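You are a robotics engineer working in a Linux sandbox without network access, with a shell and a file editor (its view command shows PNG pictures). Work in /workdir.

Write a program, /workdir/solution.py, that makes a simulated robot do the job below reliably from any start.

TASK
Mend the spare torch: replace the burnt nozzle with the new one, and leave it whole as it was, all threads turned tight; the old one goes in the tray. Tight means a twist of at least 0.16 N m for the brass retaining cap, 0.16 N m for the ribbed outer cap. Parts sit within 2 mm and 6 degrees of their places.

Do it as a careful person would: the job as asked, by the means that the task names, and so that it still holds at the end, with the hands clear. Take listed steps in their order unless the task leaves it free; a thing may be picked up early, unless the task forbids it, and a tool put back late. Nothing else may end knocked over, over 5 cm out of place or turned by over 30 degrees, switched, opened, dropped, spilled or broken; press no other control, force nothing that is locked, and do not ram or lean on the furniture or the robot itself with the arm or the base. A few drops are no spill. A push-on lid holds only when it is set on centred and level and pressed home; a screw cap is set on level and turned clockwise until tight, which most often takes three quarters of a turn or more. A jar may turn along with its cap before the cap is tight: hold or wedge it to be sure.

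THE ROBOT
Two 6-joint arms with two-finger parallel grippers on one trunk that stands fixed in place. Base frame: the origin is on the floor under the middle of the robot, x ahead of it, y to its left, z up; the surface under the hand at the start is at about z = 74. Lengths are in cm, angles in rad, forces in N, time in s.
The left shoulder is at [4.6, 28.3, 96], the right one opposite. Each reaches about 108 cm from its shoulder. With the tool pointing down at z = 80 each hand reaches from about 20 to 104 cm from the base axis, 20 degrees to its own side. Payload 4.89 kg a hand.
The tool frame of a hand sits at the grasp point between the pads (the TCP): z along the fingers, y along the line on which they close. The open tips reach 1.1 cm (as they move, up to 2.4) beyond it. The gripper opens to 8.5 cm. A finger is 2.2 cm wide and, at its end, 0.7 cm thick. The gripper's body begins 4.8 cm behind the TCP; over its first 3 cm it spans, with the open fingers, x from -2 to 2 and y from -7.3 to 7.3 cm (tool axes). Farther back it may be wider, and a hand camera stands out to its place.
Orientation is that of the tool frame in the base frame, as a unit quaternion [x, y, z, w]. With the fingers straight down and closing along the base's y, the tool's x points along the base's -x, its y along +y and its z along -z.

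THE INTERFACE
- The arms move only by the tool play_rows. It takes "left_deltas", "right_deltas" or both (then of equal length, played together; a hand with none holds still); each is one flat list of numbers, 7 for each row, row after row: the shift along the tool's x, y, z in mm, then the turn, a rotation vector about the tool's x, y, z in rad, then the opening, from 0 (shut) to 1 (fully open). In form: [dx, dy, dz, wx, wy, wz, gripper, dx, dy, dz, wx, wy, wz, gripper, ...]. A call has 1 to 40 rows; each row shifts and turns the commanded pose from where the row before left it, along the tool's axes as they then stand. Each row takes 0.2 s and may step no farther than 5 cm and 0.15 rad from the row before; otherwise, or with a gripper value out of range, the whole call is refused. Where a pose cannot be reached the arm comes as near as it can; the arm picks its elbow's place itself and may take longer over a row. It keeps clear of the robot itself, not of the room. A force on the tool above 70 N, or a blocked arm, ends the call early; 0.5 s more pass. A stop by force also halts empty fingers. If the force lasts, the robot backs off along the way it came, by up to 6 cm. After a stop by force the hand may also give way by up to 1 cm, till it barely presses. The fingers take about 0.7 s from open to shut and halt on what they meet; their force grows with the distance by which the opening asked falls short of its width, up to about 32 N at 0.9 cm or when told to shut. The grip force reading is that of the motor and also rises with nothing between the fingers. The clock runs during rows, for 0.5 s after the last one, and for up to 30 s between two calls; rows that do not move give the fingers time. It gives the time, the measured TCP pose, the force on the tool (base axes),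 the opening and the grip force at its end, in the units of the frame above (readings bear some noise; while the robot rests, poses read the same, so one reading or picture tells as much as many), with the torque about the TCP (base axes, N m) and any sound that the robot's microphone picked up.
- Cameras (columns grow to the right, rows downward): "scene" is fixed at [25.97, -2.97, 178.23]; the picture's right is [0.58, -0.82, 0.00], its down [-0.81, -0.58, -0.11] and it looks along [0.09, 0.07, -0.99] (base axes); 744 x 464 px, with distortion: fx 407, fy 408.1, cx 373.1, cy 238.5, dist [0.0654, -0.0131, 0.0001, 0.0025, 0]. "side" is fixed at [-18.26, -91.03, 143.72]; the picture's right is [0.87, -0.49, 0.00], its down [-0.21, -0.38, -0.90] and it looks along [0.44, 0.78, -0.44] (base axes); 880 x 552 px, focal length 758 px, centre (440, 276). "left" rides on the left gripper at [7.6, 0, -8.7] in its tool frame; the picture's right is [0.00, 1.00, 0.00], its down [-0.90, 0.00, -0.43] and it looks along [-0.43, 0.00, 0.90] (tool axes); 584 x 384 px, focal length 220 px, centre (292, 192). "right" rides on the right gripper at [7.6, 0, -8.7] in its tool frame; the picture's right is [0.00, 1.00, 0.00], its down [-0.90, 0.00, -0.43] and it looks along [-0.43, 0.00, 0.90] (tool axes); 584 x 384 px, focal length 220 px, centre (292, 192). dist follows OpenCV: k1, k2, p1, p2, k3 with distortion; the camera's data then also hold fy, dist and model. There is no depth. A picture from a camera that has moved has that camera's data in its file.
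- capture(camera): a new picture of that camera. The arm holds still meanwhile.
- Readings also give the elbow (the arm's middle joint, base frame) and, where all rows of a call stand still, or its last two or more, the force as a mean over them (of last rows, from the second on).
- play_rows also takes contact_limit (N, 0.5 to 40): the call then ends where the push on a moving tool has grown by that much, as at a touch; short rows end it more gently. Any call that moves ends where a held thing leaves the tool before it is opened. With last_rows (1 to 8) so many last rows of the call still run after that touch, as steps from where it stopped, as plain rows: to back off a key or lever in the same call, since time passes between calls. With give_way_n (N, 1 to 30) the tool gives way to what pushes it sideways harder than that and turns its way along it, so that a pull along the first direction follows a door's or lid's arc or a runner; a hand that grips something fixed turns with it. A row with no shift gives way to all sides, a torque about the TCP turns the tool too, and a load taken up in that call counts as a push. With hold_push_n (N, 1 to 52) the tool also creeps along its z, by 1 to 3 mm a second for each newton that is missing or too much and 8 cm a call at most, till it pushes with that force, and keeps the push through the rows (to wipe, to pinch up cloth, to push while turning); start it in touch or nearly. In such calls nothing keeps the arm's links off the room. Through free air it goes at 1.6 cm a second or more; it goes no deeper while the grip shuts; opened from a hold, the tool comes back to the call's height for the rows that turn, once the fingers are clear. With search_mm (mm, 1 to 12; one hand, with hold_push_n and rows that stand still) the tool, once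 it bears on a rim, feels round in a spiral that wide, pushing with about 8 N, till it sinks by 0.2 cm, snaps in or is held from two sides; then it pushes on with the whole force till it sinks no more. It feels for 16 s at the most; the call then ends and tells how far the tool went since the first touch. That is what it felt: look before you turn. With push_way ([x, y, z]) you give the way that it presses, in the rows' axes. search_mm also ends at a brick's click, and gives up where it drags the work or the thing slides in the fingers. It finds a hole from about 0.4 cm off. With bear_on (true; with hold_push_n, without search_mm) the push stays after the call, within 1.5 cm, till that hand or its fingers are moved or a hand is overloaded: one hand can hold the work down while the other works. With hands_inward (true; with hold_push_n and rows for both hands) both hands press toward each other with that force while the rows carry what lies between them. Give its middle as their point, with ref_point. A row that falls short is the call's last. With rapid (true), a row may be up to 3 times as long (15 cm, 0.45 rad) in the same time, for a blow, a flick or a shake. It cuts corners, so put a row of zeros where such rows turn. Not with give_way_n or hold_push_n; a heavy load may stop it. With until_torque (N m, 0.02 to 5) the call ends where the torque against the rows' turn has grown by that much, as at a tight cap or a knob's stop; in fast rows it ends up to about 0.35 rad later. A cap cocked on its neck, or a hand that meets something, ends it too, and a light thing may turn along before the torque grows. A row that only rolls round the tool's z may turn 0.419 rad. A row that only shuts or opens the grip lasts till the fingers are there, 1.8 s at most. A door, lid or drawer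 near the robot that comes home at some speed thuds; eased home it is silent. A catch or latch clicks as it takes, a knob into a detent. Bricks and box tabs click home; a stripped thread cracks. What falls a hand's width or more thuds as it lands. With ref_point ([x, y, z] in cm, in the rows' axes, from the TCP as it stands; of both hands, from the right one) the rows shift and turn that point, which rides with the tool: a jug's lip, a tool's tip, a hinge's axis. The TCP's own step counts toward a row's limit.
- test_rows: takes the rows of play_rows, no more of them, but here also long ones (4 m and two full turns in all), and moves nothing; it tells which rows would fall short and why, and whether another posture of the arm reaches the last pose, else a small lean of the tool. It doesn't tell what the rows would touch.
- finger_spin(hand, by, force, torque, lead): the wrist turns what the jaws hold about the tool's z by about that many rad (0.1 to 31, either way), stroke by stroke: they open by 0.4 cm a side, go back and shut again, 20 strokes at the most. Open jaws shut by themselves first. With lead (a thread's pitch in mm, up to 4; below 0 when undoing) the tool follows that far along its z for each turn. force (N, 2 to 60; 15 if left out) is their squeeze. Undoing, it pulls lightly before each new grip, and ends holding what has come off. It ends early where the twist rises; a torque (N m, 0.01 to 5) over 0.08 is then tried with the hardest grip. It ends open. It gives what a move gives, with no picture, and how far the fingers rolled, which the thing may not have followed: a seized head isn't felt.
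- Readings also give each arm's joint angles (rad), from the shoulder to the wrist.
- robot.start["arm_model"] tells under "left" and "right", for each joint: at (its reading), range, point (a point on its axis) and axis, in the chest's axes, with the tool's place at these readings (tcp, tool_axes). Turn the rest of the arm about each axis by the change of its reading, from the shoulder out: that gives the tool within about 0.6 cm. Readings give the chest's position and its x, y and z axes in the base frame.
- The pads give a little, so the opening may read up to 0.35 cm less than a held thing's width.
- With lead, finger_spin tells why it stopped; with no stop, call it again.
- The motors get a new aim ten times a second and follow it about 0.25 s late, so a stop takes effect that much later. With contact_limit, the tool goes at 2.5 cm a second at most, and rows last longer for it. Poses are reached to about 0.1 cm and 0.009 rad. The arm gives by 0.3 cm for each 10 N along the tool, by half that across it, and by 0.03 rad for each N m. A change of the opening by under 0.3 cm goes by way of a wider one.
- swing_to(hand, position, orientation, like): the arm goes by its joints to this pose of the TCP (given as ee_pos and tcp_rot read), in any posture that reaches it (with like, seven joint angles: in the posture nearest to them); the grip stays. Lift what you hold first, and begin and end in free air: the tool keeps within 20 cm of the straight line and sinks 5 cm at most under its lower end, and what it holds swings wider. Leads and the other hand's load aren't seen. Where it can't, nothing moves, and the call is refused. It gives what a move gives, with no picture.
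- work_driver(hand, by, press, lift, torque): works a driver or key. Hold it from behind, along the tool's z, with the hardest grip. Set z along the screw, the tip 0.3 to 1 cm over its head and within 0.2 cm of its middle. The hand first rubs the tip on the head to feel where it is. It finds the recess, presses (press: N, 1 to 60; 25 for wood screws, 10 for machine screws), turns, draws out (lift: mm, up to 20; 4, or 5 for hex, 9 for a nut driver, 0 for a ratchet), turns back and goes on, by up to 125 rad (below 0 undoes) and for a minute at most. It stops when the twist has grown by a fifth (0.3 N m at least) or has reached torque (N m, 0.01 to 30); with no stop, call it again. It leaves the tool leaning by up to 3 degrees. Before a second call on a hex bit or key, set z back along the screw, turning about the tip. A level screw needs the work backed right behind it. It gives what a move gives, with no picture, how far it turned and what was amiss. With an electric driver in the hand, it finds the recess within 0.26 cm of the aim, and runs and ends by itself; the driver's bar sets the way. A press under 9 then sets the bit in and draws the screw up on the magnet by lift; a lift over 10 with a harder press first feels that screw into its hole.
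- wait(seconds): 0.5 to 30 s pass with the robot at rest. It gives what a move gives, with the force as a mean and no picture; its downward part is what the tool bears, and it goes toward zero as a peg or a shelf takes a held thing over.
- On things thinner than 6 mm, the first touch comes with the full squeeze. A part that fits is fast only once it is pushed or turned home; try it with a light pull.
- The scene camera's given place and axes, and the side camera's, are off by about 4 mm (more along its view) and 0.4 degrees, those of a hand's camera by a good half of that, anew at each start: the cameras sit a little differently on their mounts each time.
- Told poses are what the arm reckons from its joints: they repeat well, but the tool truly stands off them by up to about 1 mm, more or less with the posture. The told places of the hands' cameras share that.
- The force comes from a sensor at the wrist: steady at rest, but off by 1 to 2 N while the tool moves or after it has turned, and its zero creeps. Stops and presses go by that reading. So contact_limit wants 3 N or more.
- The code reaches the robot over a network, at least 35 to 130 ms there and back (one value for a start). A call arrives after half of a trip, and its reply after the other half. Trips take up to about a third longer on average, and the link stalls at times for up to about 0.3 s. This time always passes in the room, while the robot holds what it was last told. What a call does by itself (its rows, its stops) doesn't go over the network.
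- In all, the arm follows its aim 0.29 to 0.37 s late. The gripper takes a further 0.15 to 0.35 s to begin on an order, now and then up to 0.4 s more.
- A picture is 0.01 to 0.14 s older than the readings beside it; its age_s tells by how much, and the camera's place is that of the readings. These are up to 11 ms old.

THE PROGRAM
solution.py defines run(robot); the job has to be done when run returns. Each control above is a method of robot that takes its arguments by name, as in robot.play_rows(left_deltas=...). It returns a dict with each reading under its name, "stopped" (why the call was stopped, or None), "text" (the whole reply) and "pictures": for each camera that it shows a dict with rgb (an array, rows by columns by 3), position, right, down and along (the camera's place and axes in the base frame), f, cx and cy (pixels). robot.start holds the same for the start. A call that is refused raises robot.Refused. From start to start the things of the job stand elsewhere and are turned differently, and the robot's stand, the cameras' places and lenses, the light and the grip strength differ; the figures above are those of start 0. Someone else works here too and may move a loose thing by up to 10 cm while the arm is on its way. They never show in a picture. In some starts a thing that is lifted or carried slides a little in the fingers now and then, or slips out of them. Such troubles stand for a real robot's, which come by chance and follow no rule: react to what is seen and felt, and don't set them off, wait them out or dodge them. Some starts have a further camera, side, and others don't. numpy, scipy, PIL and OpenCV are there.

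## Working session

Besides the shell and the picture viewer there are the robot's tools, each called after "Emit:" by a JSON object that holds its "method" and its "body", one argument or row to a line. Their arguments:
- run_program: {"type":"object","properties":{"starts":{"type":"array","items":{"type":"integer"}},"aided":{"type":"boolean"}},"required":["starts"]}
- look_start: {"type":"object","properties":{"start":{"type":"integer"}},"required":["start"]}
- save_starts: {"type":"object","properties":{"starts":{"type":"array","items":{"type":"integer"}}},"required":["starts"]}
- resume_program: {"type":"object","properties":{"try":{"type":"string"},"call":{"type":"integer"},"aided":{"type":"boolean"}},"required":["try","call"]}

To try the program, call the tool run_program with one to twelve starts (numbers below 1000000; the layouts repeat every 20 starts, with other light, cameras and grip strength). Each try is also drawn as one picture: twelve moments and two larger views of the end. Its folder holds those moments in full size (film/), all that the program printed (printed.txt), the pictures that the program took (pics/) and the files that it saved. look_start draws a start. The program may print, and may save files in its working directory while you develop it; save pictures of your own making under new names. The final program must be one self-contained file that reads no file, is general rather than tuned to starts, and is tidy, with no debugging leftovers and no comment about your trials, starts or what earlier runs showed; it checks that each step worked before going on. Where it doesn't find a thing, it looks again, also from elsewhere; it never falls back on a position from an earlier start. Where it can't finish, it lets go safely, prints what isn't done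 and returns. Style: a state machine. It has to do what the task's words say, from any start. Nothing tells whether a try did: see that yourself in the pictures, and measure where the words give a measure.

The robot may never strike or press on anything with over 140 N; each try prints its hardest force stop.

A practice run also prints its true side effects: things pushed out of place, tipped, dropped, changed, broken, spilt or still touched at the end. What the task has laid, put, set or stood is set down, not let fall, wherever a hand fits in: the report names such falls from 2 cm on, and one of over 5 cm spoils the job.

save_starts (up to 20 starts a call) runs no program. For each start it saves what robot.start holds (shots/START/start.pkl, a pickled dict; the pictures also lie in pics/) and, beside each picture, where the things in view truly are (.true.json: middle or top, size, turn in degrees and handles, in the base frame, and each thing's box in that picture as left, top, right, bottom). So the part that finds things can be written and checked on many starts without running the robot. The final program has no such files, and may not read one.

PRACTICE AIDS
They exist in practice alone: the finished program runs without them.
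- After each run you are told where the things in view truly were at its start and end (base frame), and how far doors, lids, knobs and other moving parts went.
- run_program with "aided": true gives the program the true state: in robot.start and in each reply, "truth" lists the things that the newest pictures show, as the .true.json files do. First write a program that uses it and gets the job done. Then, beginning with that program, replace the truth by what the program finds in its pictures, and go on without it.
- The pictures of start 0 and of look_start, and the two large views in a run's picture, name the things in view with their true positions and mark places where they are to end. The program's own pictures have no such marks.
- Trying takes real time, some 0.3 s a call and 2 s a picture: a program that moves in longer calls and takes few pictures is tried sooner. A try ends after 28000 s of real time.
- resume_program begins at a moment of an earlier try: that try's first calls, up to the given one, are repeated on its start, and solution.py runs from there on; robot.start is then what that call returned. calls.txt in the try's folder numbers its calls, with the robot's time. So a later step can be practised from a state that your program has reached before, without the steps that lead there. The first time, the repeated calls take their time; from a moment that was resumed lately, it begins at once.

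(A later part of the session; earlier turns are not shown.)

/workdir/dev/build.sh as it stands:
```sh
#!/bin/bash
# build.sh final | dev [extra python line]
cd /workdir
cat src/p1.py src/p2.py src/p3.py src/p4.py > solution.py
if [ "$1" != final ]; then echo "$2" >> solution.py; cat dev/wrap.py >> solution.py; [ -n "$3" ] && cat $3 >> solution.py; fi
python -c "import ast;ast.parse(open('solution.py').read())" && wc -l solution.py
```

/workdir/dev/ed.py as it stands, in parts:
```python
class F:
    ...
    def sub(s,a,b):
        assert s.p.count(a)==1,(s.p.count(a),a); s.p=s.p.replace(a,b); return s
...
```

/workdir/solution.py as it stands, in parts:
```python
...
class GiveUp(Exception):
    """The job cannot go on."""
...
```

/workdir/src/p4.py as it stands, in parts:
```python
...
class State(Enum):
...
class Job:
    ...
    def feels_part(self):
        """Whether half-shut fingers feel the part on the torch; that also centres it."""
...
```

```bash
cd /workdir; grep -n "^==\|CHAOS\|chaos\|DROP\|The " runs/034_start310/printed.txt | tail -30 | cut -c1-170; echo; n=$(grep -n "== probe_torch \[ribbed" runs/034_start310/printed.txt | tail -1 | cut -d: -f1); sed -n "$((n-25)),$((n+25))p" runs/034_start310/printed.txt | cut -c1-170
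```

```text
437:CHAOS brass retaining cap from [-0.13  0.33] -> [-0.42  0.46 11.8 ] tilt 17 call 357
438:The brass retaining cap is not in the fingers as it should be.
439:== recover [brass retaining cap] t=539.0 call 357
442:== probe_torch [brass retaining cap] t=542.1 call 359
459:== take_off [brass retaining cap] t=561.2 call 372
480:== take_off [brass retaining cap] t=589.9 call 391
497:== put_aside [brass retaining cap] t=616.6 call 406
502:The brass retaining cap is not in the fingers as it should be.
503:== recover [brass retaining cap] t=622.3 call 410
505:== put_aside [brass retaining cap] t=623.8 call 411
514:== find [brass retaining cap] t=632.4 call 419
526:== pick_up [brass retaining cap] t=640.6 call 427
536:== put_on [brass retaining cap] t=655.1 call 436
548:== tighten [brass retaining cap] t=670.4 call 445
585:The brass retaining cap took 2.98 turns and a twist of 0.26 N m.
587:== find [torch shield] t=737.5 call 482
599:== pick_up [torch shield] t=745.4 call 489
609:== put_on [torch shield] t=760.5 call 498
620:== settle [torch shield] t=773.7 call 507
631:== find [ribbed outer cap] t=783.4 call 515
642:== pick_up [ribbed outer cap] t=790.9 call 522
657:CHAOS ribbed outer cap from [0.67 0.11] -> [ 1.49  1.08 13.8 ] tilt 35 call 535
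658:The ribbed outer cap is not in the fingers as it should be.
659:== recover [ribbed outer cap] t=811.2 call 535
662:== probe_torch [ribbed outer cap] t=814.8 call 537
681:== take_off [ribbed outer cap] t=835.6 call 551
693:== probe_torch [ribbed outer cap] t=850.2 call 561
707:== find [ribbed outer cap] t=867.6 call 571
740:== find [ribbed outer cap] t=893.4 call 595
777:== find [ribbed outer cap] t=926.5 call 625

        .542 t820.5 n4  p[48.14 -5.07 93.96] b[-0.  0.] q7 1.58 op 8.48 F[-5.8 -2.1  0.1] Mz -0.08 part [49.6 -4.  87.8] t35  
        .543 t821.5 n2  p[48.14 -5.09 92.16] b[-0.  0.] q7 1.57 op 8.48 F[-5.6 -1.7 -0.7] Mz -0.09 part [49.6 -4.  87.8] t35  
        .544 t823.4 n6 {'con': 6.0} p[48.05 -4.98 89.67] b[-0.  0.] q7 1.57 op 8.48 F[0.8 0.4 0.8] Mz 0.0 part [49.6 -4.  87.8] t35  
        .545 t825.3 n6 {'con': 6.0} p[48.14 -5.04 87.29] b[-0.   -0.01] q7 1.57 op 8.48 F[ 0.3 -0.5  0.5] Mz -0.01 part [49.6 -4.  87.8] t35  
        .546 t826.9 n6 {'con': 6.0} p[48.23 -5.1  86.14] b[ 0. -0.] q7 1.57 op 8.48 F[-0.7 -0.3  0.2] Mz 0.01 part [49.7 -4.  87.8] t36 STOP row 5 (left hand): the force 
      !! moved ribbed outer cap [49.7, -4.0, 87.8] -> [49.2, -3.6, 87.8] tilt 34
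        .547 t829.0 n1  p[48.08 -5.11 86.14] b[ 0. -0.] q7 1.57 op 5.08 F[-0.3  0.1 -1. ] Mz 0.0 part [49.2 -3.6 87.8] t34  
        .548 t830.5 n1  p[48.08 -5.11 86.14] b[ 0. -0.] q7 1.57 op 7.8 F[-0.1  0.3 -1.1] Mz -0.01 part [49.2 -3.6 87.8] t34  
      !! moved ribbed outer cap [49.2, -3.6, 87.8] -> [50.2, -5.3, 87.8] tilt 40
        .549 t832.0 n4  p[48.09 -5.09 86.13] b[ 0. -0.] q7 -0.01 op 7.8 F[ 4.5  1.9 -1. ] Mz 0.08 part [50.2 -5.3 87.8] t40  
      !! moved ribbed outer cap [50.2, -5.3, 87.8] -> [49.8, -6.2, 87.8] tilt 39
        .550 t834.1 n1  p[48.13 -5.1  86.16] b[ 0. -0.] q7 -0.00 op 5.08 F[5.4 1.6 1.2] Mz 0.09 part [49.8 -6.2 87.8] t39  
        .551 t835.6 n1  p[48.11 -5.1  86.1 ] b[ 0. -0.] q7 -0.00 op 7.8 F[ 4.7  0.2 -1.6] Mz 0.07 part [49.8 -6.1 87.8] t39  
== take_off [ribbed outer cap] t=835.6 call 551
        .552 t837.1 n4  p[48.16 -5.09 91.96] b[ 0. -0.] q7 -0.00 op 7.8 F[ 4.9  1.6 -1.3] Mz 0.07 part [49.8 -6.1 87.8] t39  
        .553 t838.4 n3  p[54.35 -9.54 93.95] b[ 0. -0.] q7 0.00 op 7.8 F[ 4.5  1.8 -1.2] Mz 0.07 part [49.8 -6.1 87.8] t39  
        .554 pic 74
    find_slab torch n=1 [48.14 -5.1  76.36  0.04] 0.69
        .555 t840.0 n1  p[54.34 -9.53 93.96] b[ 0. -0.] q7 0.00 op 6.48 F[ 4.5  1.1 -1.4] Mz 0.07 part [49.8 -6.1 87.8] t39  
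        .556 t841.4 n3  p[48.1  -5.14 93.97] b[-0. -0.] q7 0.01 op 6.48 F[ 5.   0.2 -1.4] Mz 0.06 part [49.8 -6.1 87.8] t39  
        .557 t843.6 n7  p[48.09 -5.14 93.95] b[-0. -0.] q7 -2.81 op 6.48 F[ 9.9  1.9 -2. ] Mz 0.13 part [49.8 -6.1 87.8] t39  
        .558 t844.7 n2  p[48.11 -5.02 92.06] b[0.   0.01] q7 -2.80 op 6.48 F[ 9.   2.3 -1. ] Mz 0.14 part [49.8 -6.1 87.8] t39  
        .559 t846.6 n6 {'con': 6.0} p[48.13 -5.11 89.64] b[-0.   -0.01] q7 -2.80 op 6.48 F[ 1.  -0.1  0.1] Mz 0.02 part [49.8 -6.1 87.8] t39  
        .560 t848.5 n6 {'con': 6.0} p[48.13 -5.09 87.11] b[0. 0.] q7 -2.80 op 6.48 F[ 0.1  0.  -0.1] Mz 0.0 part [49.8 -6.1 87.8] t39  
        .561 t850.2 n6 {'con': 6.0} p[48.16 -5.13 85.9 ] b[0.   0.01] q7 -2.81 op 6.48 F[-0.7  1.2  1.5] Mz 0.0 part [49.8 -6.2 87.7] t39 STOP row 6 (left hand): the forc
== probe_torch [ribbed outer cap] t=850.2 call 561
        .562 t851.7 n4  p[48.1  -5.12 91.92] b[0. 0.] q7 -2.81 op 6.48 F[ 0.   0.4 -0.9] Mz -0.02 part [49.8 -6.1 87.8] t39  
        .563 t857.3 n24  p[54.28 -9.5  93.95] b[ 0.01 -0.  ] q7 0.00 op 6.48 F[-5.2 -0.5  0. ] Mz -0.07 part [49.8 -6.1 87.8] t39  
        .564 pic 75
    find_slab torch n=1 [48.15 -5.11 76.36  0.04] 0.7
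        .565 t859.0 n1  p[54.28 -9.5  93.96] b[ 0.01 -0.  ] q7 0.00 op 8.48 F[-4.6 -0.4  0.1] Mz -0.08 part [49.8 -6.1 87.8] t39  
        .566 t860.3 n3  p[48.13 -5.15 93.93] b[-0.01 -0.  ] q7 0.01 op 8.48 F[-4.3 -1.6  0.4] Mz -0.08 part [49.8 -6.1 87.8] t39  
        .567 t861.8 n4  p[48.14 -5.16 93.93] b[-0. -0.] q7 1.57 op 8.48 F[-8.7 -1.9  0.8] Mz -0.15 part [49.8 -6.1 87.8] t39  
        .568 t862.9 n2  p[48.19 -5.11 92.24] b[-0. -0.] q7 1.57 op 8.48 F[-9.1 -2.1  0.7] Mz -0.14 part [49.8 -6.1 87.8] t39  
        .569 t864.6 n6 {'con': 6.0} p[48.17 -5.18 90.8 ] b[-0.01  0.  ] q7 1.58 op 8.52 F[0.1 0.3 1.5] Mz 0.01 part [49.8 -6.2 87.8] t39 STOP row 6 (left hand): the force
      !! moved ribbed outer cap [49.8, -6.2, 87.8] -> [49.0, -5.8, 87.5] tilt 26
        .570 t866.1 n1  p[48.13 -5.15 90.77] b[0. 0.] q7 1.57 op 4.52 F[ 0.5 -0.2  0.3] Mz 0.0 part [49.  -5.8 87.5] t26  
      !! moved ribbed outer cap [49.0, -5.8, 87.5] -> [49.7, -6.3, 87.8] tilt 39
        .571 t867.6 n1  p[48.14 -5.16 90.78] b[0. 0.] q7 1.57 op 7.8 F[-0.6  0.2  0. ] Mz 0.0 part [49.7 -6.3 87.8] t39  
== find [ribbed outer cap] t=867.6 call 571
        .572 t868.6 n2  p[48.12 -5.15 91.96] b[0. 0.] q7 1.57 op 7.8 F[0.2 0.9 0.1] Mz -0.01 part [49.7 -6.3 87.8] t39  
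        .573 t869.9 n1  p[48.12 -5.15 91.96] b[0. 0.] q7 1.57 op 8.52 F[0.5 0.9 0.4] Mz -0.01 part [49.7 -6.3 87.8] t39  
        .575 t874.1 n17  p[ 39.51 -27.18 105.94] b[-0.01  0.  ] q7 0.00 op 8.52 F[ 6.1  1.6 -0.9] Mz 0.08 part [49.7 -6.3 87.8] t39  
        .576 pic 76
        .578 t876.2 n6  p[ 55.49 -24.51 105.88] b[ 0. -0.] q7 -0.00 op 8.52 F[ 4.6  1.5 -0.9] Mz 0.07 part [49.7 -6.3 87.8] t39  
        .579 pic 77
        .580 t879.1 n10  p[ 57.22   8.18 105.99] b[-0.  0.] q7 0.00 op 8.52 F[ 3.8  0.3 -0.8] Mz 0.06 part [49.7 -6.3 87.8] t39  
        .581 pic 78
        .582 t880.9 n5  p[ 41.77   7.25 105.94] b[-0.   -0.01] q7 0.00 op 8.52 F[ 5.2  1.8 -0.5] Mz 0.07 part [49.7 -6.3 87.8] t39  
        .583 pic 79
    find_slab torch n=4 [48.15 -5.38 76.36  0.03] 0.83
```

```bash
cd /workdir; cat src/p3.py; sed -n 1,120p src/p1.py
```

```text
# ---------------------------------------------------------------- the hand

FULL_OPENING = 8.5
PLAY = 1.3  # by how much the open fingers are wider than a part
ROLL_LIMIT = 2.8
CAMERA_OFFSET = 7.6
ARM_LENGTH, WRIST_LENGTH, WRIST_OFFSET, WRIST_RADIUS = 81.0, 24.2, 10.0, 5.5


def finger_reach(opening):
    """How far the finger tips stand beyond the TCP."""
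    return np.sqrt(5.68 ** 2 - (opening / 2 - 0.55) ** 2) - 3.2


@dataclass
class Stance:
    """A pose of the tool."""
    position: np.ndarray
    axes: np.ndarray

    @property
    def back(self):
        """The direction from the fingers to the wrist."""
        return -self.axes[:, 2]

    def shifted(self, step):
        return Stance(self.position + step, self.axes)

    def backed(self, distance):
        return self.shifted(distance * self.back)

    def at_height(self, z):
        return Stance(at(self.position, z), self.axes)

    def turned(self, rotation, pivot):
        return Stance(pivot + rotation @ (self.position - pivot), rotation @ self.axes)

    def resembles(self, other, distance, angle):
        return (np.linalg.norm(self.position - other.position) < distance
                and np.abs(self.axes - other.axes).max() < angle)


class Hand:
    """The left hand. Every move is reckoned from the measured pose."""

    def __init__(self, robot):
        self.robot = robot
        model = robot.start["arm_model"]["left"]
        points = np.array(model["point"])
        self.pivot = robot.start["chest position"] + points[0] @ robot.start["chest axes"]
        self.sidestep = (points[0] - points[6]) @ model["axis"][1]
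        self.aim = FULL_OPENING
        self.load, self.span, self.offset = None, 0.0, np.zeros(3)
        self.note(robot.start)

    def note(self, reply):
        self.now = Stance(np.array(reply["left_ee_pos"]), Rotation.from_quat(reply["left_tcp_rot"]).as_matrix())
        self.roll = reply["left_joint angles"][6]
        self.opening = reply["left_opening"]
        self.twist = reply["left_moment"][2]
        self.stopped = reply["stopped"] or ""

    def wrist(self, position, back):
        """The places of the wrist's three joints, from the hand to the forearm."""
        centre = position + WRIST_LENGTH * back
        x, y, _ = centre - self.pivot
        elbow_axis = heading(np.arctan2(y, x) + np.arcsin(min(self.sidestep / np.hypot(x, y), 1)) + np.pi / 2)
        middle = centre - WRIST_OFFSET * unit(np.cross(elbow_axis, back))
        return centre, middle, middle + self.sidestep * elbow_axis

    def stance(self, position, roll=0.0, back=UP):
        """The tool's pose with the last joint at the angle roll."""
        centre, middle, _ = self.wrist(position, back)
        x = turn(roll * back) @ unit(middle - centre)
        return Stance(position, np.column_stack([x, np.cross(x, back), -back]))

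    def roll_of(self, stance):
        centre, middle, _ = self.wrist(stance.position, stance.back)
        x, y, _ = (middle - centre) @ stance.axes
        return np.arctan2(y, x)

    def gripping(self, part, middle, roll=0.0):
        """The pose in which an upright part is gripped from above."""
        return self.stance(middle + (part.grip + finger_reach(part.width) - part.height / 2) * UP, roll)

    def carrying(self, middle, roll=0.0):
        """The pose that brings the middle of the held, upright part to a place."""
        return self.stance(middle - self.stance(middle, roll).axes @ self.offset, roll)

    def balls(self, stance, openings):
        """Hand and wrist as balls, one a row: x, y, z, radius, and how much a cm of room beneath counts."""
        local = [(0, 0, -7.2, 2.6, 1), (0, 5.3, -6.5, 2.1, 1), (0, -5.3, -6.5, 2.1, 1),
                 (0, 0, -11, 4.2, 1), (0, 0, -17, 4.5, 1), (8.1, 0, -9.8, 3, 1)]
        finger = ((-0.75, 0.35, 0.35, 0.35), (0, 0.35, 0.35, 0.35), (0.75, 0.35, 0.35, 0.35),
                  (-0.5, 0.6, 1.9, 0.6), (0.5, 0.6, 1.9, 0.6), (0, 1.0, 3.8, 1.3), (0, 1.8, 5.8, 1.8))
        for opening, side, (x, out, up, radius) in product(openings, (-1, 1), finger):
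            local.append((x, side * (opening / 2 + out), finger_reach(opening) - up, radius, 10))
        balls = np.array(local, float)
        balls[:, :3] = stance.position + balls[:, :3] @ stance.axes.T
        return np.vstack([balls] + [(*joint, WRIST_RADIUS, 0.5) for joint in self.wrist(stance.position, stance.back)])

    def leeway(self, stance):
        """Roughly how far the pose is from the robot's own body, the end of its reach and the last joint's stops."""
        centre, _, forearm = self.wrist(stance.position, stance.back)
        return min(apart(centre, self.pivot) - 26, apart(centre, self.pivot * (1, -1, 1)) - 24, centre[0] - 22,
                   ARM_LENGTH - np.linalg.norm(forearm - self.pivot),
                   10 * (ROLL_LIMIT + 0.1 - abs(self.roll_of(stance))))

    def is_near(self, point):
        """Whether a point of the bench is about within reach."""
        return self.leeway(self.stance(point + 10 * UP)) > -3

    def way(self, start, goal, count):
        """The poses along a straight move of count steps, with the last joint turning evenly."""
        return list(map(self.stance, np.linspace(start.position, goal.position, count + 1),
                        np.linspace(self.roll_of(start), self.roll_of(goal), count + 1),
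                        unit(np.linspace(start.back, goal.back, count + 1))))

    def rows(self, start, goal, count):
        way = self.way(start, goal, count)
        return [[*10 * (b.position - a.position) @ a.axes, *Rotation.from_matrix(a.axes.T @ b.axes).as_rotvec()]
                for a, b in zip(way, way[1:])]

    def flatten(self, rows):
        return [float(value) for row in rows for value in (*row, self.aim / FULL_OPENING)]

    def can_reach(self, *stances):
        """Whether the arm can go through these poses, one after the other."""
        rows = [row for a, b in zip((self.now,) + stances, stances) for row in self.rows(a, b, 3)]
        try:
            return "fall short" not in self.robot.test_rows(left_deltas=self.flatten(rows))["text"]
        except self.robot.Refused:
            return False

    def play(self, rows, **options):
        """Play rows; tell whether they were stopped early."""
        for first in range(0, len(rows), 40):
            self.note(self.robot.play_rows(left_deltas=self.flatten(rows[first:first + 40]), **options))
            if self.load and (self.opening < self.span - 0.6 or "left the tool" in self.stopped):
                raise Dropped
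            if self.stopped:
                return True
        return False

    def glide(self, goal, step, rest=0, **options):
        """Go straight to a pose in rows of at most step; tell whether that was stopped early."""
        count = int(np.linalg.norm(goal.position - self.now.position) / step) + 1
        rows = self.rows(self.now, goal, count)
        while np.linalg.norm(np.array(rows)[:, 3:], axis=1).max() > 0.145:
            count += 1 + count // 4
            rows = self.rows(self.now, goal, count)
        return self.play(rows + [[0] * 6] * rest, **options)

    def move(self, goal, step=4.0):
        """Go to a pose through free air."""
        for _ in range(3):
            if self.glide(goal, step, rest=1):
                raise Blocked(self.stopped)
            if self.now.resembles(goal, 0.5, 0.04):
                return
        raise Blocked("the arm falls short")

    def rise(self, z):
        if self.now.position[2] < z - 0.5:
            self.move(self.now.at_height(z), 2.5)

    def feel(self, goal, step=0.2, force=4.0):
        """Creep to a pose, correcting the course on the way; tell whether something was touched first."""
        way = self.now.position - goal.position
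        if apart(self.now.position, goal.position) < 0.6:
            way *= UP
        legs = int(np.linalg.norm(way) / (7 * step)) + 1
        return any(self.glide(goal.shifted(way * left / legs), step, contact_limit=force)
                   for left in reversed(range(legs)))

    def spin(self, roll, pitch=0.0, **options):
        """Turn the last joint to an angle, following a right-hand thread; tell by how much it turned."""
        before = self.roll
        count = int(abs(roll - before) / 0.41) + 1
        angle = (roll - before) / count
        if abs(angle) > 0.03:
            self.play([[0, 0, -10 * pitch * angle / (2 * np.pi), 0, 0, -angle]] * count, **options)
        return self.roll - before

    def open(self, opening):
        self.load = None
        opening = min(opening, FULL_OPENING)
        if opening != self.aim:
            self.aim = opening
            self.play([[0] * 6])

    def grasp(self, part, middle, span=None):
        """Shut the fingers on a part and check that it is between them; span is its breadth in an odd grip."""
        least = 0.7 * min(part.width, part.height) if span else part.width - 0.5
        most = (span or part.width) + 0.5
        self.open(0)
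        if self.opening > most:
            self.play([[0] * 6] * 3)
        if not least < self.opening < most:
            self.open(max(most, self.opening) + PLAY)
            raise Dropped
        self.load, self.span = part, self.opening
        self.offset = (middle - self.now.position) @ self.now.axes * (1, 0, 1)

    def release(self):
        self.open(max(self.span, self.load.width) + PLAY)

    def still_holds(self):
        """Let the fingers finish closing, and tell whether the part is still between them."""
        part, self.load = self.load, None
        self.play([[0] * 6] * 4)
        if self.opening > 0.5:
            self.load, self.span = part, self.opening
        return self.load is not None
"""Mend the spare torch: swap its burnt nozzle for the new one and close it up tight.

The left hand does the work, guided by its own camera and by touch; the right one keeps away.
Lengths are in cm and angles in rad, in the base frame unless a comment says otherwise.
"""
from collections import Counter
from dataclasses import dataclass
from enum import Enum, auto
from itertools import islice, product

import cv2
import numpy as np
from scipy.optimize import least_squares, minimize
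from scipy.spatial.transform import Rotation

UP = np.array([0.0, 0.0, 1.0])
CELL = 0.4
CELLS = np.dstack(np.meshgrid(np.arange(10, 85, CELL), np.arange(-70, 70, CELL), [0.0], indexing="ij"))


class GiveUp(Exception):
    """The job cannot go on."""


class Dropped(Exception):
    """The part has left the fingers."""


class Blocked(Exception):
    """The arm did not get where it was sent."""


def unit(v):
    return v / np.linalg.norm(v, axis=-1, keepdims=True)


def turn(vector):
    return Rotation.from_rotvec(vector).as_matrix()


def heading(angle):
    return np.array([np.cos(angle), np.sin(angle), 0.0])


def leaning(tilt, angle):
    """The unit vector that leans by tilt from the vertical toward a heading."""
    return np.cos(tilt) * UP + np.sin(tilt) * heading(angle)


def at(xy, z):
    return np.array([xy[0], xy[1], z], float)


def apart(a, b):
    """Distance in plan view."""
    return np.linalg.norm(np.asarray(a)[..., :2] - np.asarray(b)[..., :2], axis=-1)


def ramp(x, zero, one):
    return np.clip((x - zero) / (one - zero), 0, 1)


def disc(radius):
    return cv2.getStructuringElement(cv2.MORPH_ELLIPSE, (2 * radius + 1,) * 2)


# ---------------------------------------------------------------- what the things look like

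# How well a pixel fits each material, from log(R/G), log(G/B) and log(G) relative to the wood.
INKS = {
    "wood": lambda r, y, g: ramp(abs(r), 0.12, 0.06) * ramp(abs(y), 0.16, 0.09) * ramp(g, -0.95, -0.7),
    "blue": lambda r, y, g: ramp(r + y, -0.3, -0.85),
    "yellow": lambda r, y, g: ramp(y, 0.12, 0.32) * ramp(r, 0.2, 0.1),
    "grey": lambda r, y, g: ramp(r + y, -0.08, -0.24) * ramp(r + y, -0.7, -0.5) * ramp(g, -0.7, -0.45),
    "pale": lambda r, y, g: ramp(r + y, 0.28, 0.12) * ramp(g, -0.8, -0.55),
    "ceramic": lambda r, y, g: ramp(r + y, -0.08, -0.16) * ramp(r + y, -0.55, -0.42) * ramp(g, -0.7, -0.45),
    "copper": lambda r, y, g: ramp(r - 0.6 * np.clip(y - 0.22, 0, 0.15), 0.02, 0.24),
    "brass": lambda r, y, g: ramp(y + np.clip(-0.4 * g - 0.2, 0, 0.25), 0.05, 0.33) * ramp(r - y, 0.2, 0.05),
    "black": lambda r, y, g: ramp(g, -0.35, -0.95) * ramp(r + y, 0.02, -0.16) * ramp(r + y, -0.9, -0.65),
    "burnt": lambda r, y, g: np.maximum(ramp(g, -0.4, -0.95) * ramp(r, -0.12, -0.04) * ramp(y, 0.5, 0.2),
                                        0.7 * ramp(r, 0.08, 0.24)),
}
SHINY = ("copper", "brass")


@dataclass(frozen=True)
class Part:
    """A turned part; heights count from its open foot."""
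    name: str
    ink: str
    shape: tuple  # convex pieces, each a run of (radius, height) rings
    collar: float  # height of the straight stretch at its foot
    grip: float  # height of the finger tips when it is held from above
    seat: float  # height of its foot over the table in the whole torch
    under: float  # height of the torch with this part off
    lies: float  # its tilt when it rests on its side
    threaded: bool = False

    @property
    def radius(self):
        return self.shape[0][0][0]

    @property
    def width(self):
        return 2 * self.radius

    @property
    def height(self):
        return self.shape[-1][-1][1]


NOZZLE_SHAPE = (((1.2, 0), (1.2, 1.15)), ((1.0, 1.15), (0.8, 2.1), (0.6, 2.7), (0.3, 3.2)))
BURNT = Part("burnt nozzle", "burnt", NOZZLE_SHAPE, 1.15, 0.17, 10.2, 12.6, 1.92)
NOZZLE = Part("new nozzle", "copper", NOZZLE_SHAPE, 1.15, 0.17, 10.2, 12.6, 1.92)
RING = Part("swirl ring", "ceramic", (((1.05, 0), (1.05, 1.0)), ((0.8, 1.0), (0.8, 1.7))), 1.0, 0.25, 9.2, 12.6, 1.57)
BRASS = Part("brass retaining cap", "brass", (((2.0, 0), (1.95, 2.1), (1.5, 3.9)), ((1.15, 3.9), (1.1, 4.5))),
             2.1, 0.3, 7.83, 13.4, 1.57, True)
SHIELD = Part("torch shield", "copper", (((1.65, 0), (1.65, 1.05)), ((1.4, 1.05), (0.52, 2.3))),
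              1.05, 0.17, 11.73, 13.4, 2.3)
OUTER = Part("ribbed outer cap", "black", (((2.6, 0), (2.58, 4.2), (2.4, 5.3), (2.05, 6.45)),),
```

```bash
cd /workdir; cat dev/ed.py; python - <<'E'
import sys; sys.path.insert(0,'dev')
from ed import F
with F(4) as f:
    f.sub('''            if not last and self.maybe_on_torch:
                return State.PROBE_TORCH
            self.misses += not last
            if self.misses > 2:
                raise GiveUp(f"the {part.name} is not to be seen")
            return State.FIND
''','''            self.misses += not last
            if self.misses > 2:
                raise GiveUp(f"the {part.name} is not to be seen")
            return State.PROBE_TORCH if self.maybe_on_torch and not last else State.FIND
''')
    f.sub('''        self.maybe_on_torch = False
        return State.TAKE_OFF if self.feels_part() else State.FIND
''','''        if self.feels_part():
            return State.TAKE_OFF
        self.maybe_on_torch = True  # the fingers may miss a part that hangs askew
        return State.FIND
''')
E
sed -n 340,398p src/p4.py; tail -5 solution.py | cut -c1-200; grep -n "CHAOS_SEED" solution.py | head; dev/build.sh dev "CHAOS_SEED=3" dev/chaos5.py; ls runs/034_start310; head -3 runs/034_start310/printed.txt | cut -c1-200
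```

```text
class F:
    def __init__(s,k): s.f=f'/workdir/src/p{k}.py'; s.p=open(s.f).read()
    def sub(s,a,b):
        assert s.p.count(a)==1,(s.p.count(a),a); s.p=s.p.replace(a,b); return s
    def cut(s,a,b,new):
        assert s.p.count(a)==1,(s.p.count(a),a)
        i=s.p.index(a); j=s.p.index(b,i) if b else len(s.p); s.p=s.p[:i]+new+s.p[j:]; return s
    def __enter__(s): return s
    def __exit__(s,e,*a):
        if e is None: open(s.f,'w').write(s.p)
                         - 0.3 * (lean ** 2 + end_lean ** 2) - cost)
                if room > -0.4:
                    end = Pose(pose.middle + lowering, tipping @ pose.axis)
                    options.append(Turnover(merit, span, span + play, grip, tipped, end))
                if room == AMPLE:
                    break
            yield from sorted(options, key=lambda option: -option.merit)[:2]

    def releases(self, turnover, spots):
        """Ways to leave the tipped part on one of the spots: (merit, the tool's pose, the part's pose)."""
        middle = turnover.end.middle
        for (rank, spot), angle in product(enumerate(spots), np.arange(12) * np.pi / 6):
            end = Pose(at(spot, middle[2]), turn(angle * UP) @ turnover.end.axis)
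            release = turnover.tipped.turned(turn(angle * UP), middle).shifted(end.middle - middle)
            merit = min(self.room(stance, turnover.span, turnover.span + PLAY)
                        for stance in (release, release.at_height(self.travel)))
            if merit >= 0.6 and self.is_untried(release):
                if end.tilt > RIGHTING + 0.1:  # a second turnover will have to follow
                    sequels = self.turnovers(end, [end.heading], RIGHTING, banks=[0])
                    merit += max((sequel.merit for sequel in sequels), default=0)
                yield merit - 0.05 * rank - 0.02 * abs(self.hand.roll_of(release)), release, end

    def plan_turnover(self, pose):
        """The best way within reach to stand the part up, else to lay it down handier, else just to move it."""
        hand, part = self.hand, self.part
        spots = list(islice(self.bench.spots(part, hand.pivot), 5))
        any_way = pose.heading + np.arange(12) * np.pi / 6
        ways = any_way if np.sin(pose.tilt) < UPRIGHT else [pose.heading]
        aims = ((ways, 0, 0), (ways, 0.35, 0.25), (ways, RIGHTING, 0.7),
                (ways, part.lies, 3), (any_way, pose.tilt, 3.7))
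        turnovers = sorted((way for aim in aims for way in self.turnovers(pose, *aim)), key=lambda way: -way.merit)
        for turnover in islice((way for way in turnovers if self.is_untried(way.grip)), 60):
            over = turnover.grip.backed(HOVER).at_height(self.travel)
            if self.room(over, turnover.opening) < 0.5:
                continue
            if not hand.can_reach(over, turnover.grip):
                self.tried.append(turnover.grip)
                continue
            for _, release, end in sorted(self.releases(turnover, spots), key=lambda way: -way[0])[:9:3]:
                if hand.can_reach(over, release.at_height(self.travel), release):
                    self.tried.append(release)
                    return turnover, release, end
        raise GiveUp(f"there is no way to grip the {part.name}")

    def is_untried(self, stance):
        return not any(stance.resembles(other, 0.7, 0.12) for other in self.tried)

    # ---- states

    def survey(self):
        """Get the right hand out of the way; find the torch, the tray and the free bench."""
        start = self.robot.start
        shift = Rotation.from_quat(start["right_tcp_rot"]).inv().apply(RIGHT_HAND_REST - start["right_ee_pos"])
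        self.robot.play_rows(right_deltas=[*map(float, 10 * shift / 16), 0, 0, 0, 1] * 16)
        for shift in ((0, 0), (0, -18), (0, 18), (12, 0), (12, -25), (12, 25)):
            view = self.look_from(np.add(FIRST_LOOK, shift), OVERVIEW + 2, past_torch=False)
            if self.bench.locate([view], BASE):
                self.wood = view.wood
                break
                print(f"CHAOS {part.name} from {xy - self.bench.axis} -> {np.array(t['centre']) - at(self.bench.axis, 74)} tilt {t['tilt']} call {self.robot.n-1}")
                raise Dropped
        return f(self)
    setattr(Job, name, g)
for _n in ('put_aside', 'put_on', 'put_in_tray'): _chaos(_n)
1506:CHAOS_SEED=3
1599:        if not _RNG: _RNG.append(np.random.default_rng(int(self.robot.start['pictures']['left']['rgb'].sum()) + CHAOS_SEED))
1615 solution.py
calls.txt
db.pkl
film
film.png
pics
printed.txt
solution.py
== survey [] t=0.0 call 0
        .1 t3.9 n0  p[ 54.37  13.6  108.3 ] b[-0. -0.] q7 0.29 op 8.52 F[-0.3 -0.9  0.9] Mz 0.0   
        .2 t5.8 n6  p[ 39.27   3.81 108.01] b[-0. -0.] q7 0.00 op 8.52 F[1.5 0.  0. ] Mz 0.02   
```

Emit:
{"method": "run_program", "body": {
  "starts": [310,311],
  "aided": true
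}}

```text
start 310: the program ran to its end; ended at 1177 s after 774 calls; force stops 0; side effects: none; picture: runs/035_start310/film.png
truly, at the start (base frame, cm): new nozzle middle [48.3, 5.1, 75.6], turned 155.0 degrees; torch shield middle [48.0, -5.0, 86.9], turned -90.0 degrees; ribbed outer cap middle [48.0, -5.0, 83.9], turned -90.0 degrees; tip tray top [43.8, -29.6, 74.4], turned -74.0 degrees; nozzle peg board middle [44.5, 14.3, 75.0], turned -103.0 degrees; torch leaflet middle [70.6, -4.5, 87.3], turned -83.0 degrees; tray middle [43.8, -29.6, 75.4], turned -74.0 degrees; black rest button middle [62.4, -53.8, 76.3], turned -90.0 degrees; spare torch head middle [48.0, -5.0, 79.6], turned -90.0 degrees; brass locating pin middle [62.4, -59.2, 77.0], turned -90.0 degrees; blue heel post middle [67.8, -53.8, 76.7], turned -90.0 degrees; black rest button middle [67.8, -59.2, 76.3], turned -90.0 degrees; black rest button middle [62.4, -64.6, 76.3], turned -90.0 degrees; brass locating pin middle [67.8, -64.6, 77.0], turned -90.0 degrees; post rack middle [70.5, -59.2, 74.9], turned -90.0 degrees; blue heel post middle [73.2, -59.2, 76.7], turned -90.0 degrees
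truly, at the end (base frame, cm): new nozzle middle [47.8, -5.0, 85.8], turned -39.0 degrees; torch shield middle [47.8, -5.0, 86.9], turned -80.0 degrees; ribbed outer cap middle [47.8, -5.1, 83.9], turned 135.0 degrees; burnt nozzle middle [43.9, -29.6, 76.0], turned -106.0 degrees; tip tray top [43.8, -29.6, 74.4], turned -74.0 degrees; tray middle [43.8, -29.6, 75.4], turned -74.0 degrees; black rest button middle [62.4, -53.8, 76.3], turned -90.0 degrees; brass locating pin middle [62.4, -59.2, 77.0], turned -90.0 degrees; blue heel post middle [67.8, -53.8, 76.7], turned -90.0 degrees; black rest button middle [62.4, -64.6, 76.3], turned -90.0 degrees; black rest button middle [67.8, -59.2, 76.3], turned -90.0 degrees; spare torch head middle [47.8, -5.1, 79.6], turned -82.0 degrees; post rack middle [70.5, -59.2, 74.9], turned -90.0 degrees; brass locating pin middle [67.8, -64.6, 77.0], turned -90.0 degrees; blue heel post middle [73.2, -59.2, 76.7], turned -90.0 degrees

start 311: the program ran to its end; ended at 1059 s after 676 calls; force stops 0; side effects: none; picture: runs/035_start311/film.png
truly, at the start (base frame, cm): new nozzle middle [42.8, 29.8, 75.6], turned -126.0 degrees; torch shield middle [48.0, 0.0, 86.9], turned -90.0 degrees; ribbed outer cap middle [48.0, 0.0, 83.9], turned -90.0 degrees; tip tray top [44.7, -23.9, 74.4], turned -98.0 degrees; tray middle [44.7, -23.9, 75.4], turned -98.0 degrees; nozzle peg board middle [43.2, 19.1, 75.0], turned -93.0 degrees; spare torch head middle [48.0, 0.0, 79.6], turned -90.0 degrees
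truly, at the end (base frame, cm): new nozzle middle [47.9, 0.2, 85.8], turned -151.0 degrees; torch shield middle [48.0, 0.3, 86.9], turned -84.0 degrees; ribbed outer cap middle [47.9, 0.3, 83.9], turned 90.0 degrees; burnt nozzle middle [44.9, -24.0, 76.0], turned -100.0 degrees; tip tray top [44.7, -23.9, 74.4], turned -98.0 degrees; tray middle [44.7, -23.9, 75.4], turned -98.0 degrees; black rest button middle [62.4, -48.8, 76.3], turned -90.0 degrees; brass locating pin middle [62.4, -54.2, 77.0], turned -90.0 degrees; blue heel post middle [67.8, -48.8, 76.7], turned -90.0 degrees; black rest button middle [62.4, -59.6, 76.3], turned -90.0 degrees; black rest button middle [67.8, -54.2, 76.3], turned -90.0 degrees; post rack middle [70.5, -54.2, 74.9], turned -90.0 degrees; brass locating pin middle [67.8, -59.6, 77.0], turned -90.0 degrees; spare torch head middle [47.9, 0.3, 79.6], turned -79.0 degrees; blue heel post middle [73.2, -54.2, 76.7], turned -90.0 degrees; red guide post middle [78.6, -48.8, 78.3], turned -90.0 degrees
```

```bash
cd /workdir; for r in 035_start310 035_start311; do echo $r; grep "CHAOS\|^The \|^Stopped\|^A move\|== probe\|== take_off\|== stand" runs/$r/printed.txt | cut -c1-130; done; dev/build.sh final; awk 'length>120' solution.py; python -m pyflakes solution.py 2>&1 | head; grep -n "#" solution.py | cut -c1-150
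```

```text
035_start310
== take_off [ribbed outer cap] t=60.0 call 52
CHAOS ribbed outer cap from [-0.44 -0.04] -> [-0.13 -0.   10.3 ] tilt 0 call 84
The ribbed outer cap is not in the fingers as it should be.
== probe_torch [ribbed outer cap] t=128.4 call 86
== take_off [ribbed outer cap] t=149.8 call 100
== take_off [ribbed outer cap] t=176.5 call 119
== take_off [torch shield] t=213.0 call 143
== take_off [brass retaining cap] t=241.6 call 164
CHAOS brass retaining cap from [0.39 0.37] -> [-0.13 -0.01 10.6 ] tilt 0 call 195
The brass retaining cap is not in the fingers as it should be.
== probe_torch [brass retaining cap] t=308.1 call 197
== take_off [brass retaining cap] t=326.6 call 210
== take_off [brass retaining cap] t=352.2 call 228
== take_off [burnt nozzle] t=391.4 call 253
The new nozzle is not in the fingers as it should be.
== stand_up [new nozzle] t=492.4 call 335
CHAOS brass retaining cap from [-0.13  0.33] -> [-0.42  0.38 11.8 ] tilt 17 call 406
The brass retaining cap is not in the fingers as it should be.
== probe_torch [brass retaining cap] t=608.1 call 408
== take_off [brass retaining cap] t=628.1 call 421
== take_off [brass retaining cap] t=655.4 call 440
The brass retaining cap took 2.98 turns and a twist of 0.25 N m.
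CHAOS ribbed outer cap from [0.67 0.11] -> [ 1.95  0.67 13.8 ] tilt 40 call 572
The ribbed outer cap is not in the fingers as it should be.
== probe_torch [ribbed outer cap] t=867.9 call 574
== take_off [ribbed outer cap] t=888.8 call 588
== probe_torch [ribbed outer cap] t=903.1 call 598
== probe_torch [ribbed outer cap] t=960.7 call 638
== take_off [ribbed outer cap] t=988.1 call 653
== take_off [ribbed outer cap] t=1017.2 call 673
The ribbed outer cap took 3.00 turns and a twist of 0.29 N m.
The torch has its new nozzle and is closed tight; the burnt nozzle is in the tray.
035_start311
== take_off [ribbed outer cap] t=61.4 call 51
CHAOS ribbed outer cap from [-0.11 -0.16] -> [ 0.04  0.01 10.3 ] tilt 0 call 82
The ribbed outer cap is not in the fingers as it should be.
== probe_torch [ribbed outer cap] t=131.2 call 84
== take_off [ribbed outer cap] t=152.1 call 98
== take_off [ribbed outer cap] t=178.8 call 116
== take_off [ribbed outer cap] t=209.3 call 135
== take_off [torch shield] t=247.8 call 159
== take_off [brass retaining cap] t=277.9 call 181
CHAOS brass retaining cap from [-0.14  0.06] -> [-0.01 -0.   10.6 ] tilt 0 call 212
The brass retaining cap is not in the fingers as it should be.
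== probe_torch [brass retaining cap] t=346.1 call 214
== take_off [brass retaining cap] t=365.6 call 227
== take_off [brass retaining cap] t=392.1 call 245
== take_off [burnt nozzle] t=430.7 call 268
CHAOS brass retaining cap from [ 0.05 -0.05] -> [ 0.01  0.   10.6 ] tilt 0 call 367
The brass retaining cap is not in the fingers as it should be.
== probe_torch [brass retaining cap] t=570.4 call 369
== take_off [brass retaining cap] t=589.8 call 382
== take_off [brass retaining cap] t=621.2 call 400
== take_off [brass retaining cap] t=653.9 call 417
The brass retaining cap took 2.99 turns and a twist of 0.28 N m.
CHAOS ribbed outer cap from [0.14 0.45] -> [-0.   -0.03 10.3 ] tilt 0 call 550
The ribbed outer cap is not in the fingers as it should be.
== probe_torch [ribbed outer cap] t=864.1 call 552
== take_off [ribbed outer cap] t=884.5 call 566
== take_off [ribbed outer cap] t=915.4 call 586
The ribbed outer cap took 2.99 turns and a twist of 0.31 N m.
The torch has its new nozzle and is closed tight; the burnt nozzle is in the tray.
1505 solution.py
python3.13: No module named pyflakes
67:# ---------------------------------------------------------------- what the things look like
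69:# How well a pixel fits each material, from log(R/G), log(G/B) and log(G) relative to the wood.
91:    shape: tuple  # convex pieces, each a run of (radius, height) rings
92:    collar: float  # height of the straight stretch at its foot
93:    grip: float  # height of the finger tips when it is held from above
94:    seat: float  # height of its foot over the table in the whole torch
95:    under: float  # height of the torch with this part off
96:    lies: float  # its tilt when it rests on its side
123:ELECTRODE_HEIGHT = 12.5  # of its tip over the table
134:    floor: float  # height of the face that a part may rest on
142:UPRIGHT = 0.17  # the tilt up to which a part counts as standing
179:# ---------------------------------------------------------------- seeing
228:            if name in SHINY:  # glare takes the colour from flat faces, so a bright streak beside the ink counts too
233:            elif name == "black":  # its sheen looks grey
236:            elif name == "ceramic":  # only small patches count that are cooler than what is around them, bore and all
240:                ink *= cv2.dilate(self.ink("blue"), disc(3)) < 0.5  # blue blurs into wood by way of grey
381:        masks = (mask[near], cv2.erode(mask, disc(1))[near])  # blur may eat into the ink's edge
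410:            rows.append(np.column_stack(slopes + [np.ones(len(points))]))  # the last one takes up the edge's blur
435:            if tilt != stable and pose.middle[2] > height + 0.3:  # it hangs on something
442:# ---------------------------------------------------------------- the bench
468:        self.eccentricity = np.zeros(2)  # of the torch's axis from the middle of its base
469:        self.inland = np.zeros(CELLS.shape[:2])  # how far each cell lies within the free bench top
470:        self.open_air = np.full(CELLS.shape[:2], np.inf)  # how far it is from the big strange things
543:        # Strange things are taken to be like the leaflet: tall, with upright sides and a front that leans back.
544:        # Only their footprint is known, so they get a wider berth higher up.
574:            if (part, slab) in ((BRASS, TRAY), (RING, BOARD)):  # these are of one colour
584:# ---------------------------------------------------------------- the hand
587:PLAY = 1.3  # by how much the open fingers are wider than a part
800:# ---------------------------------------------------------------- the job
805:OVERRUN = 1.2  # how far at least a cap is turned on past the end of its thread
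806:TWIST_AIM, TWIST_ENOUGH = 0.26, 0.23  # N m, well over the 0.16 asked for
807:TWIST_JAM = 0.7  # N m, short of what would turn the whole torch
808:TRAVEL, OVERVIEW = 20.0, 32.0  # heights of the TCP over the table
809:HOVER = 5.5  # how far short of a grip the last look is taken
810:RIGHTING = 0.52  # the tilt from which a part that is let go settles upright
811:AMPLE = 1.5  # room around the hand beyond which more is of no use
841:# The part, where it is to go, and the state that begins the step.
842:# If all is well, the ring's step and the last one only check.
866:    tipped: Stance  # the tool with the part tipped and resting on the bench, both fingers at one height
877:        self.visits = Counter()  # of each state, in this step
878:        self.wound = 0.0  # how far the cap of this step is screwed on
880:        self.tried = []  # poses of the tool that are not to be used again
900:    # ---- looking
1008:    # ---- touching
1110:    # ---- planning odd grips
1154:                if end.tilt > RIGHTING + 0.1:  # a second turnover will have to follow
1184:    # ---- states
1264:        while screwed:  # strokes of nearly a full turn leave no side load, even if the grip is a little off centre
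1274:            if part.threaded:  # a cap that binds at the start of its thread is run in a little before it is undone
1279:        if part.shape is NOZZLE_SHAPE:  # the swirl ring may cling to it, so look while it can still be set back
1482:        self.maybe_on_torch = True  # the fingers may miss a part that hangs askew
```

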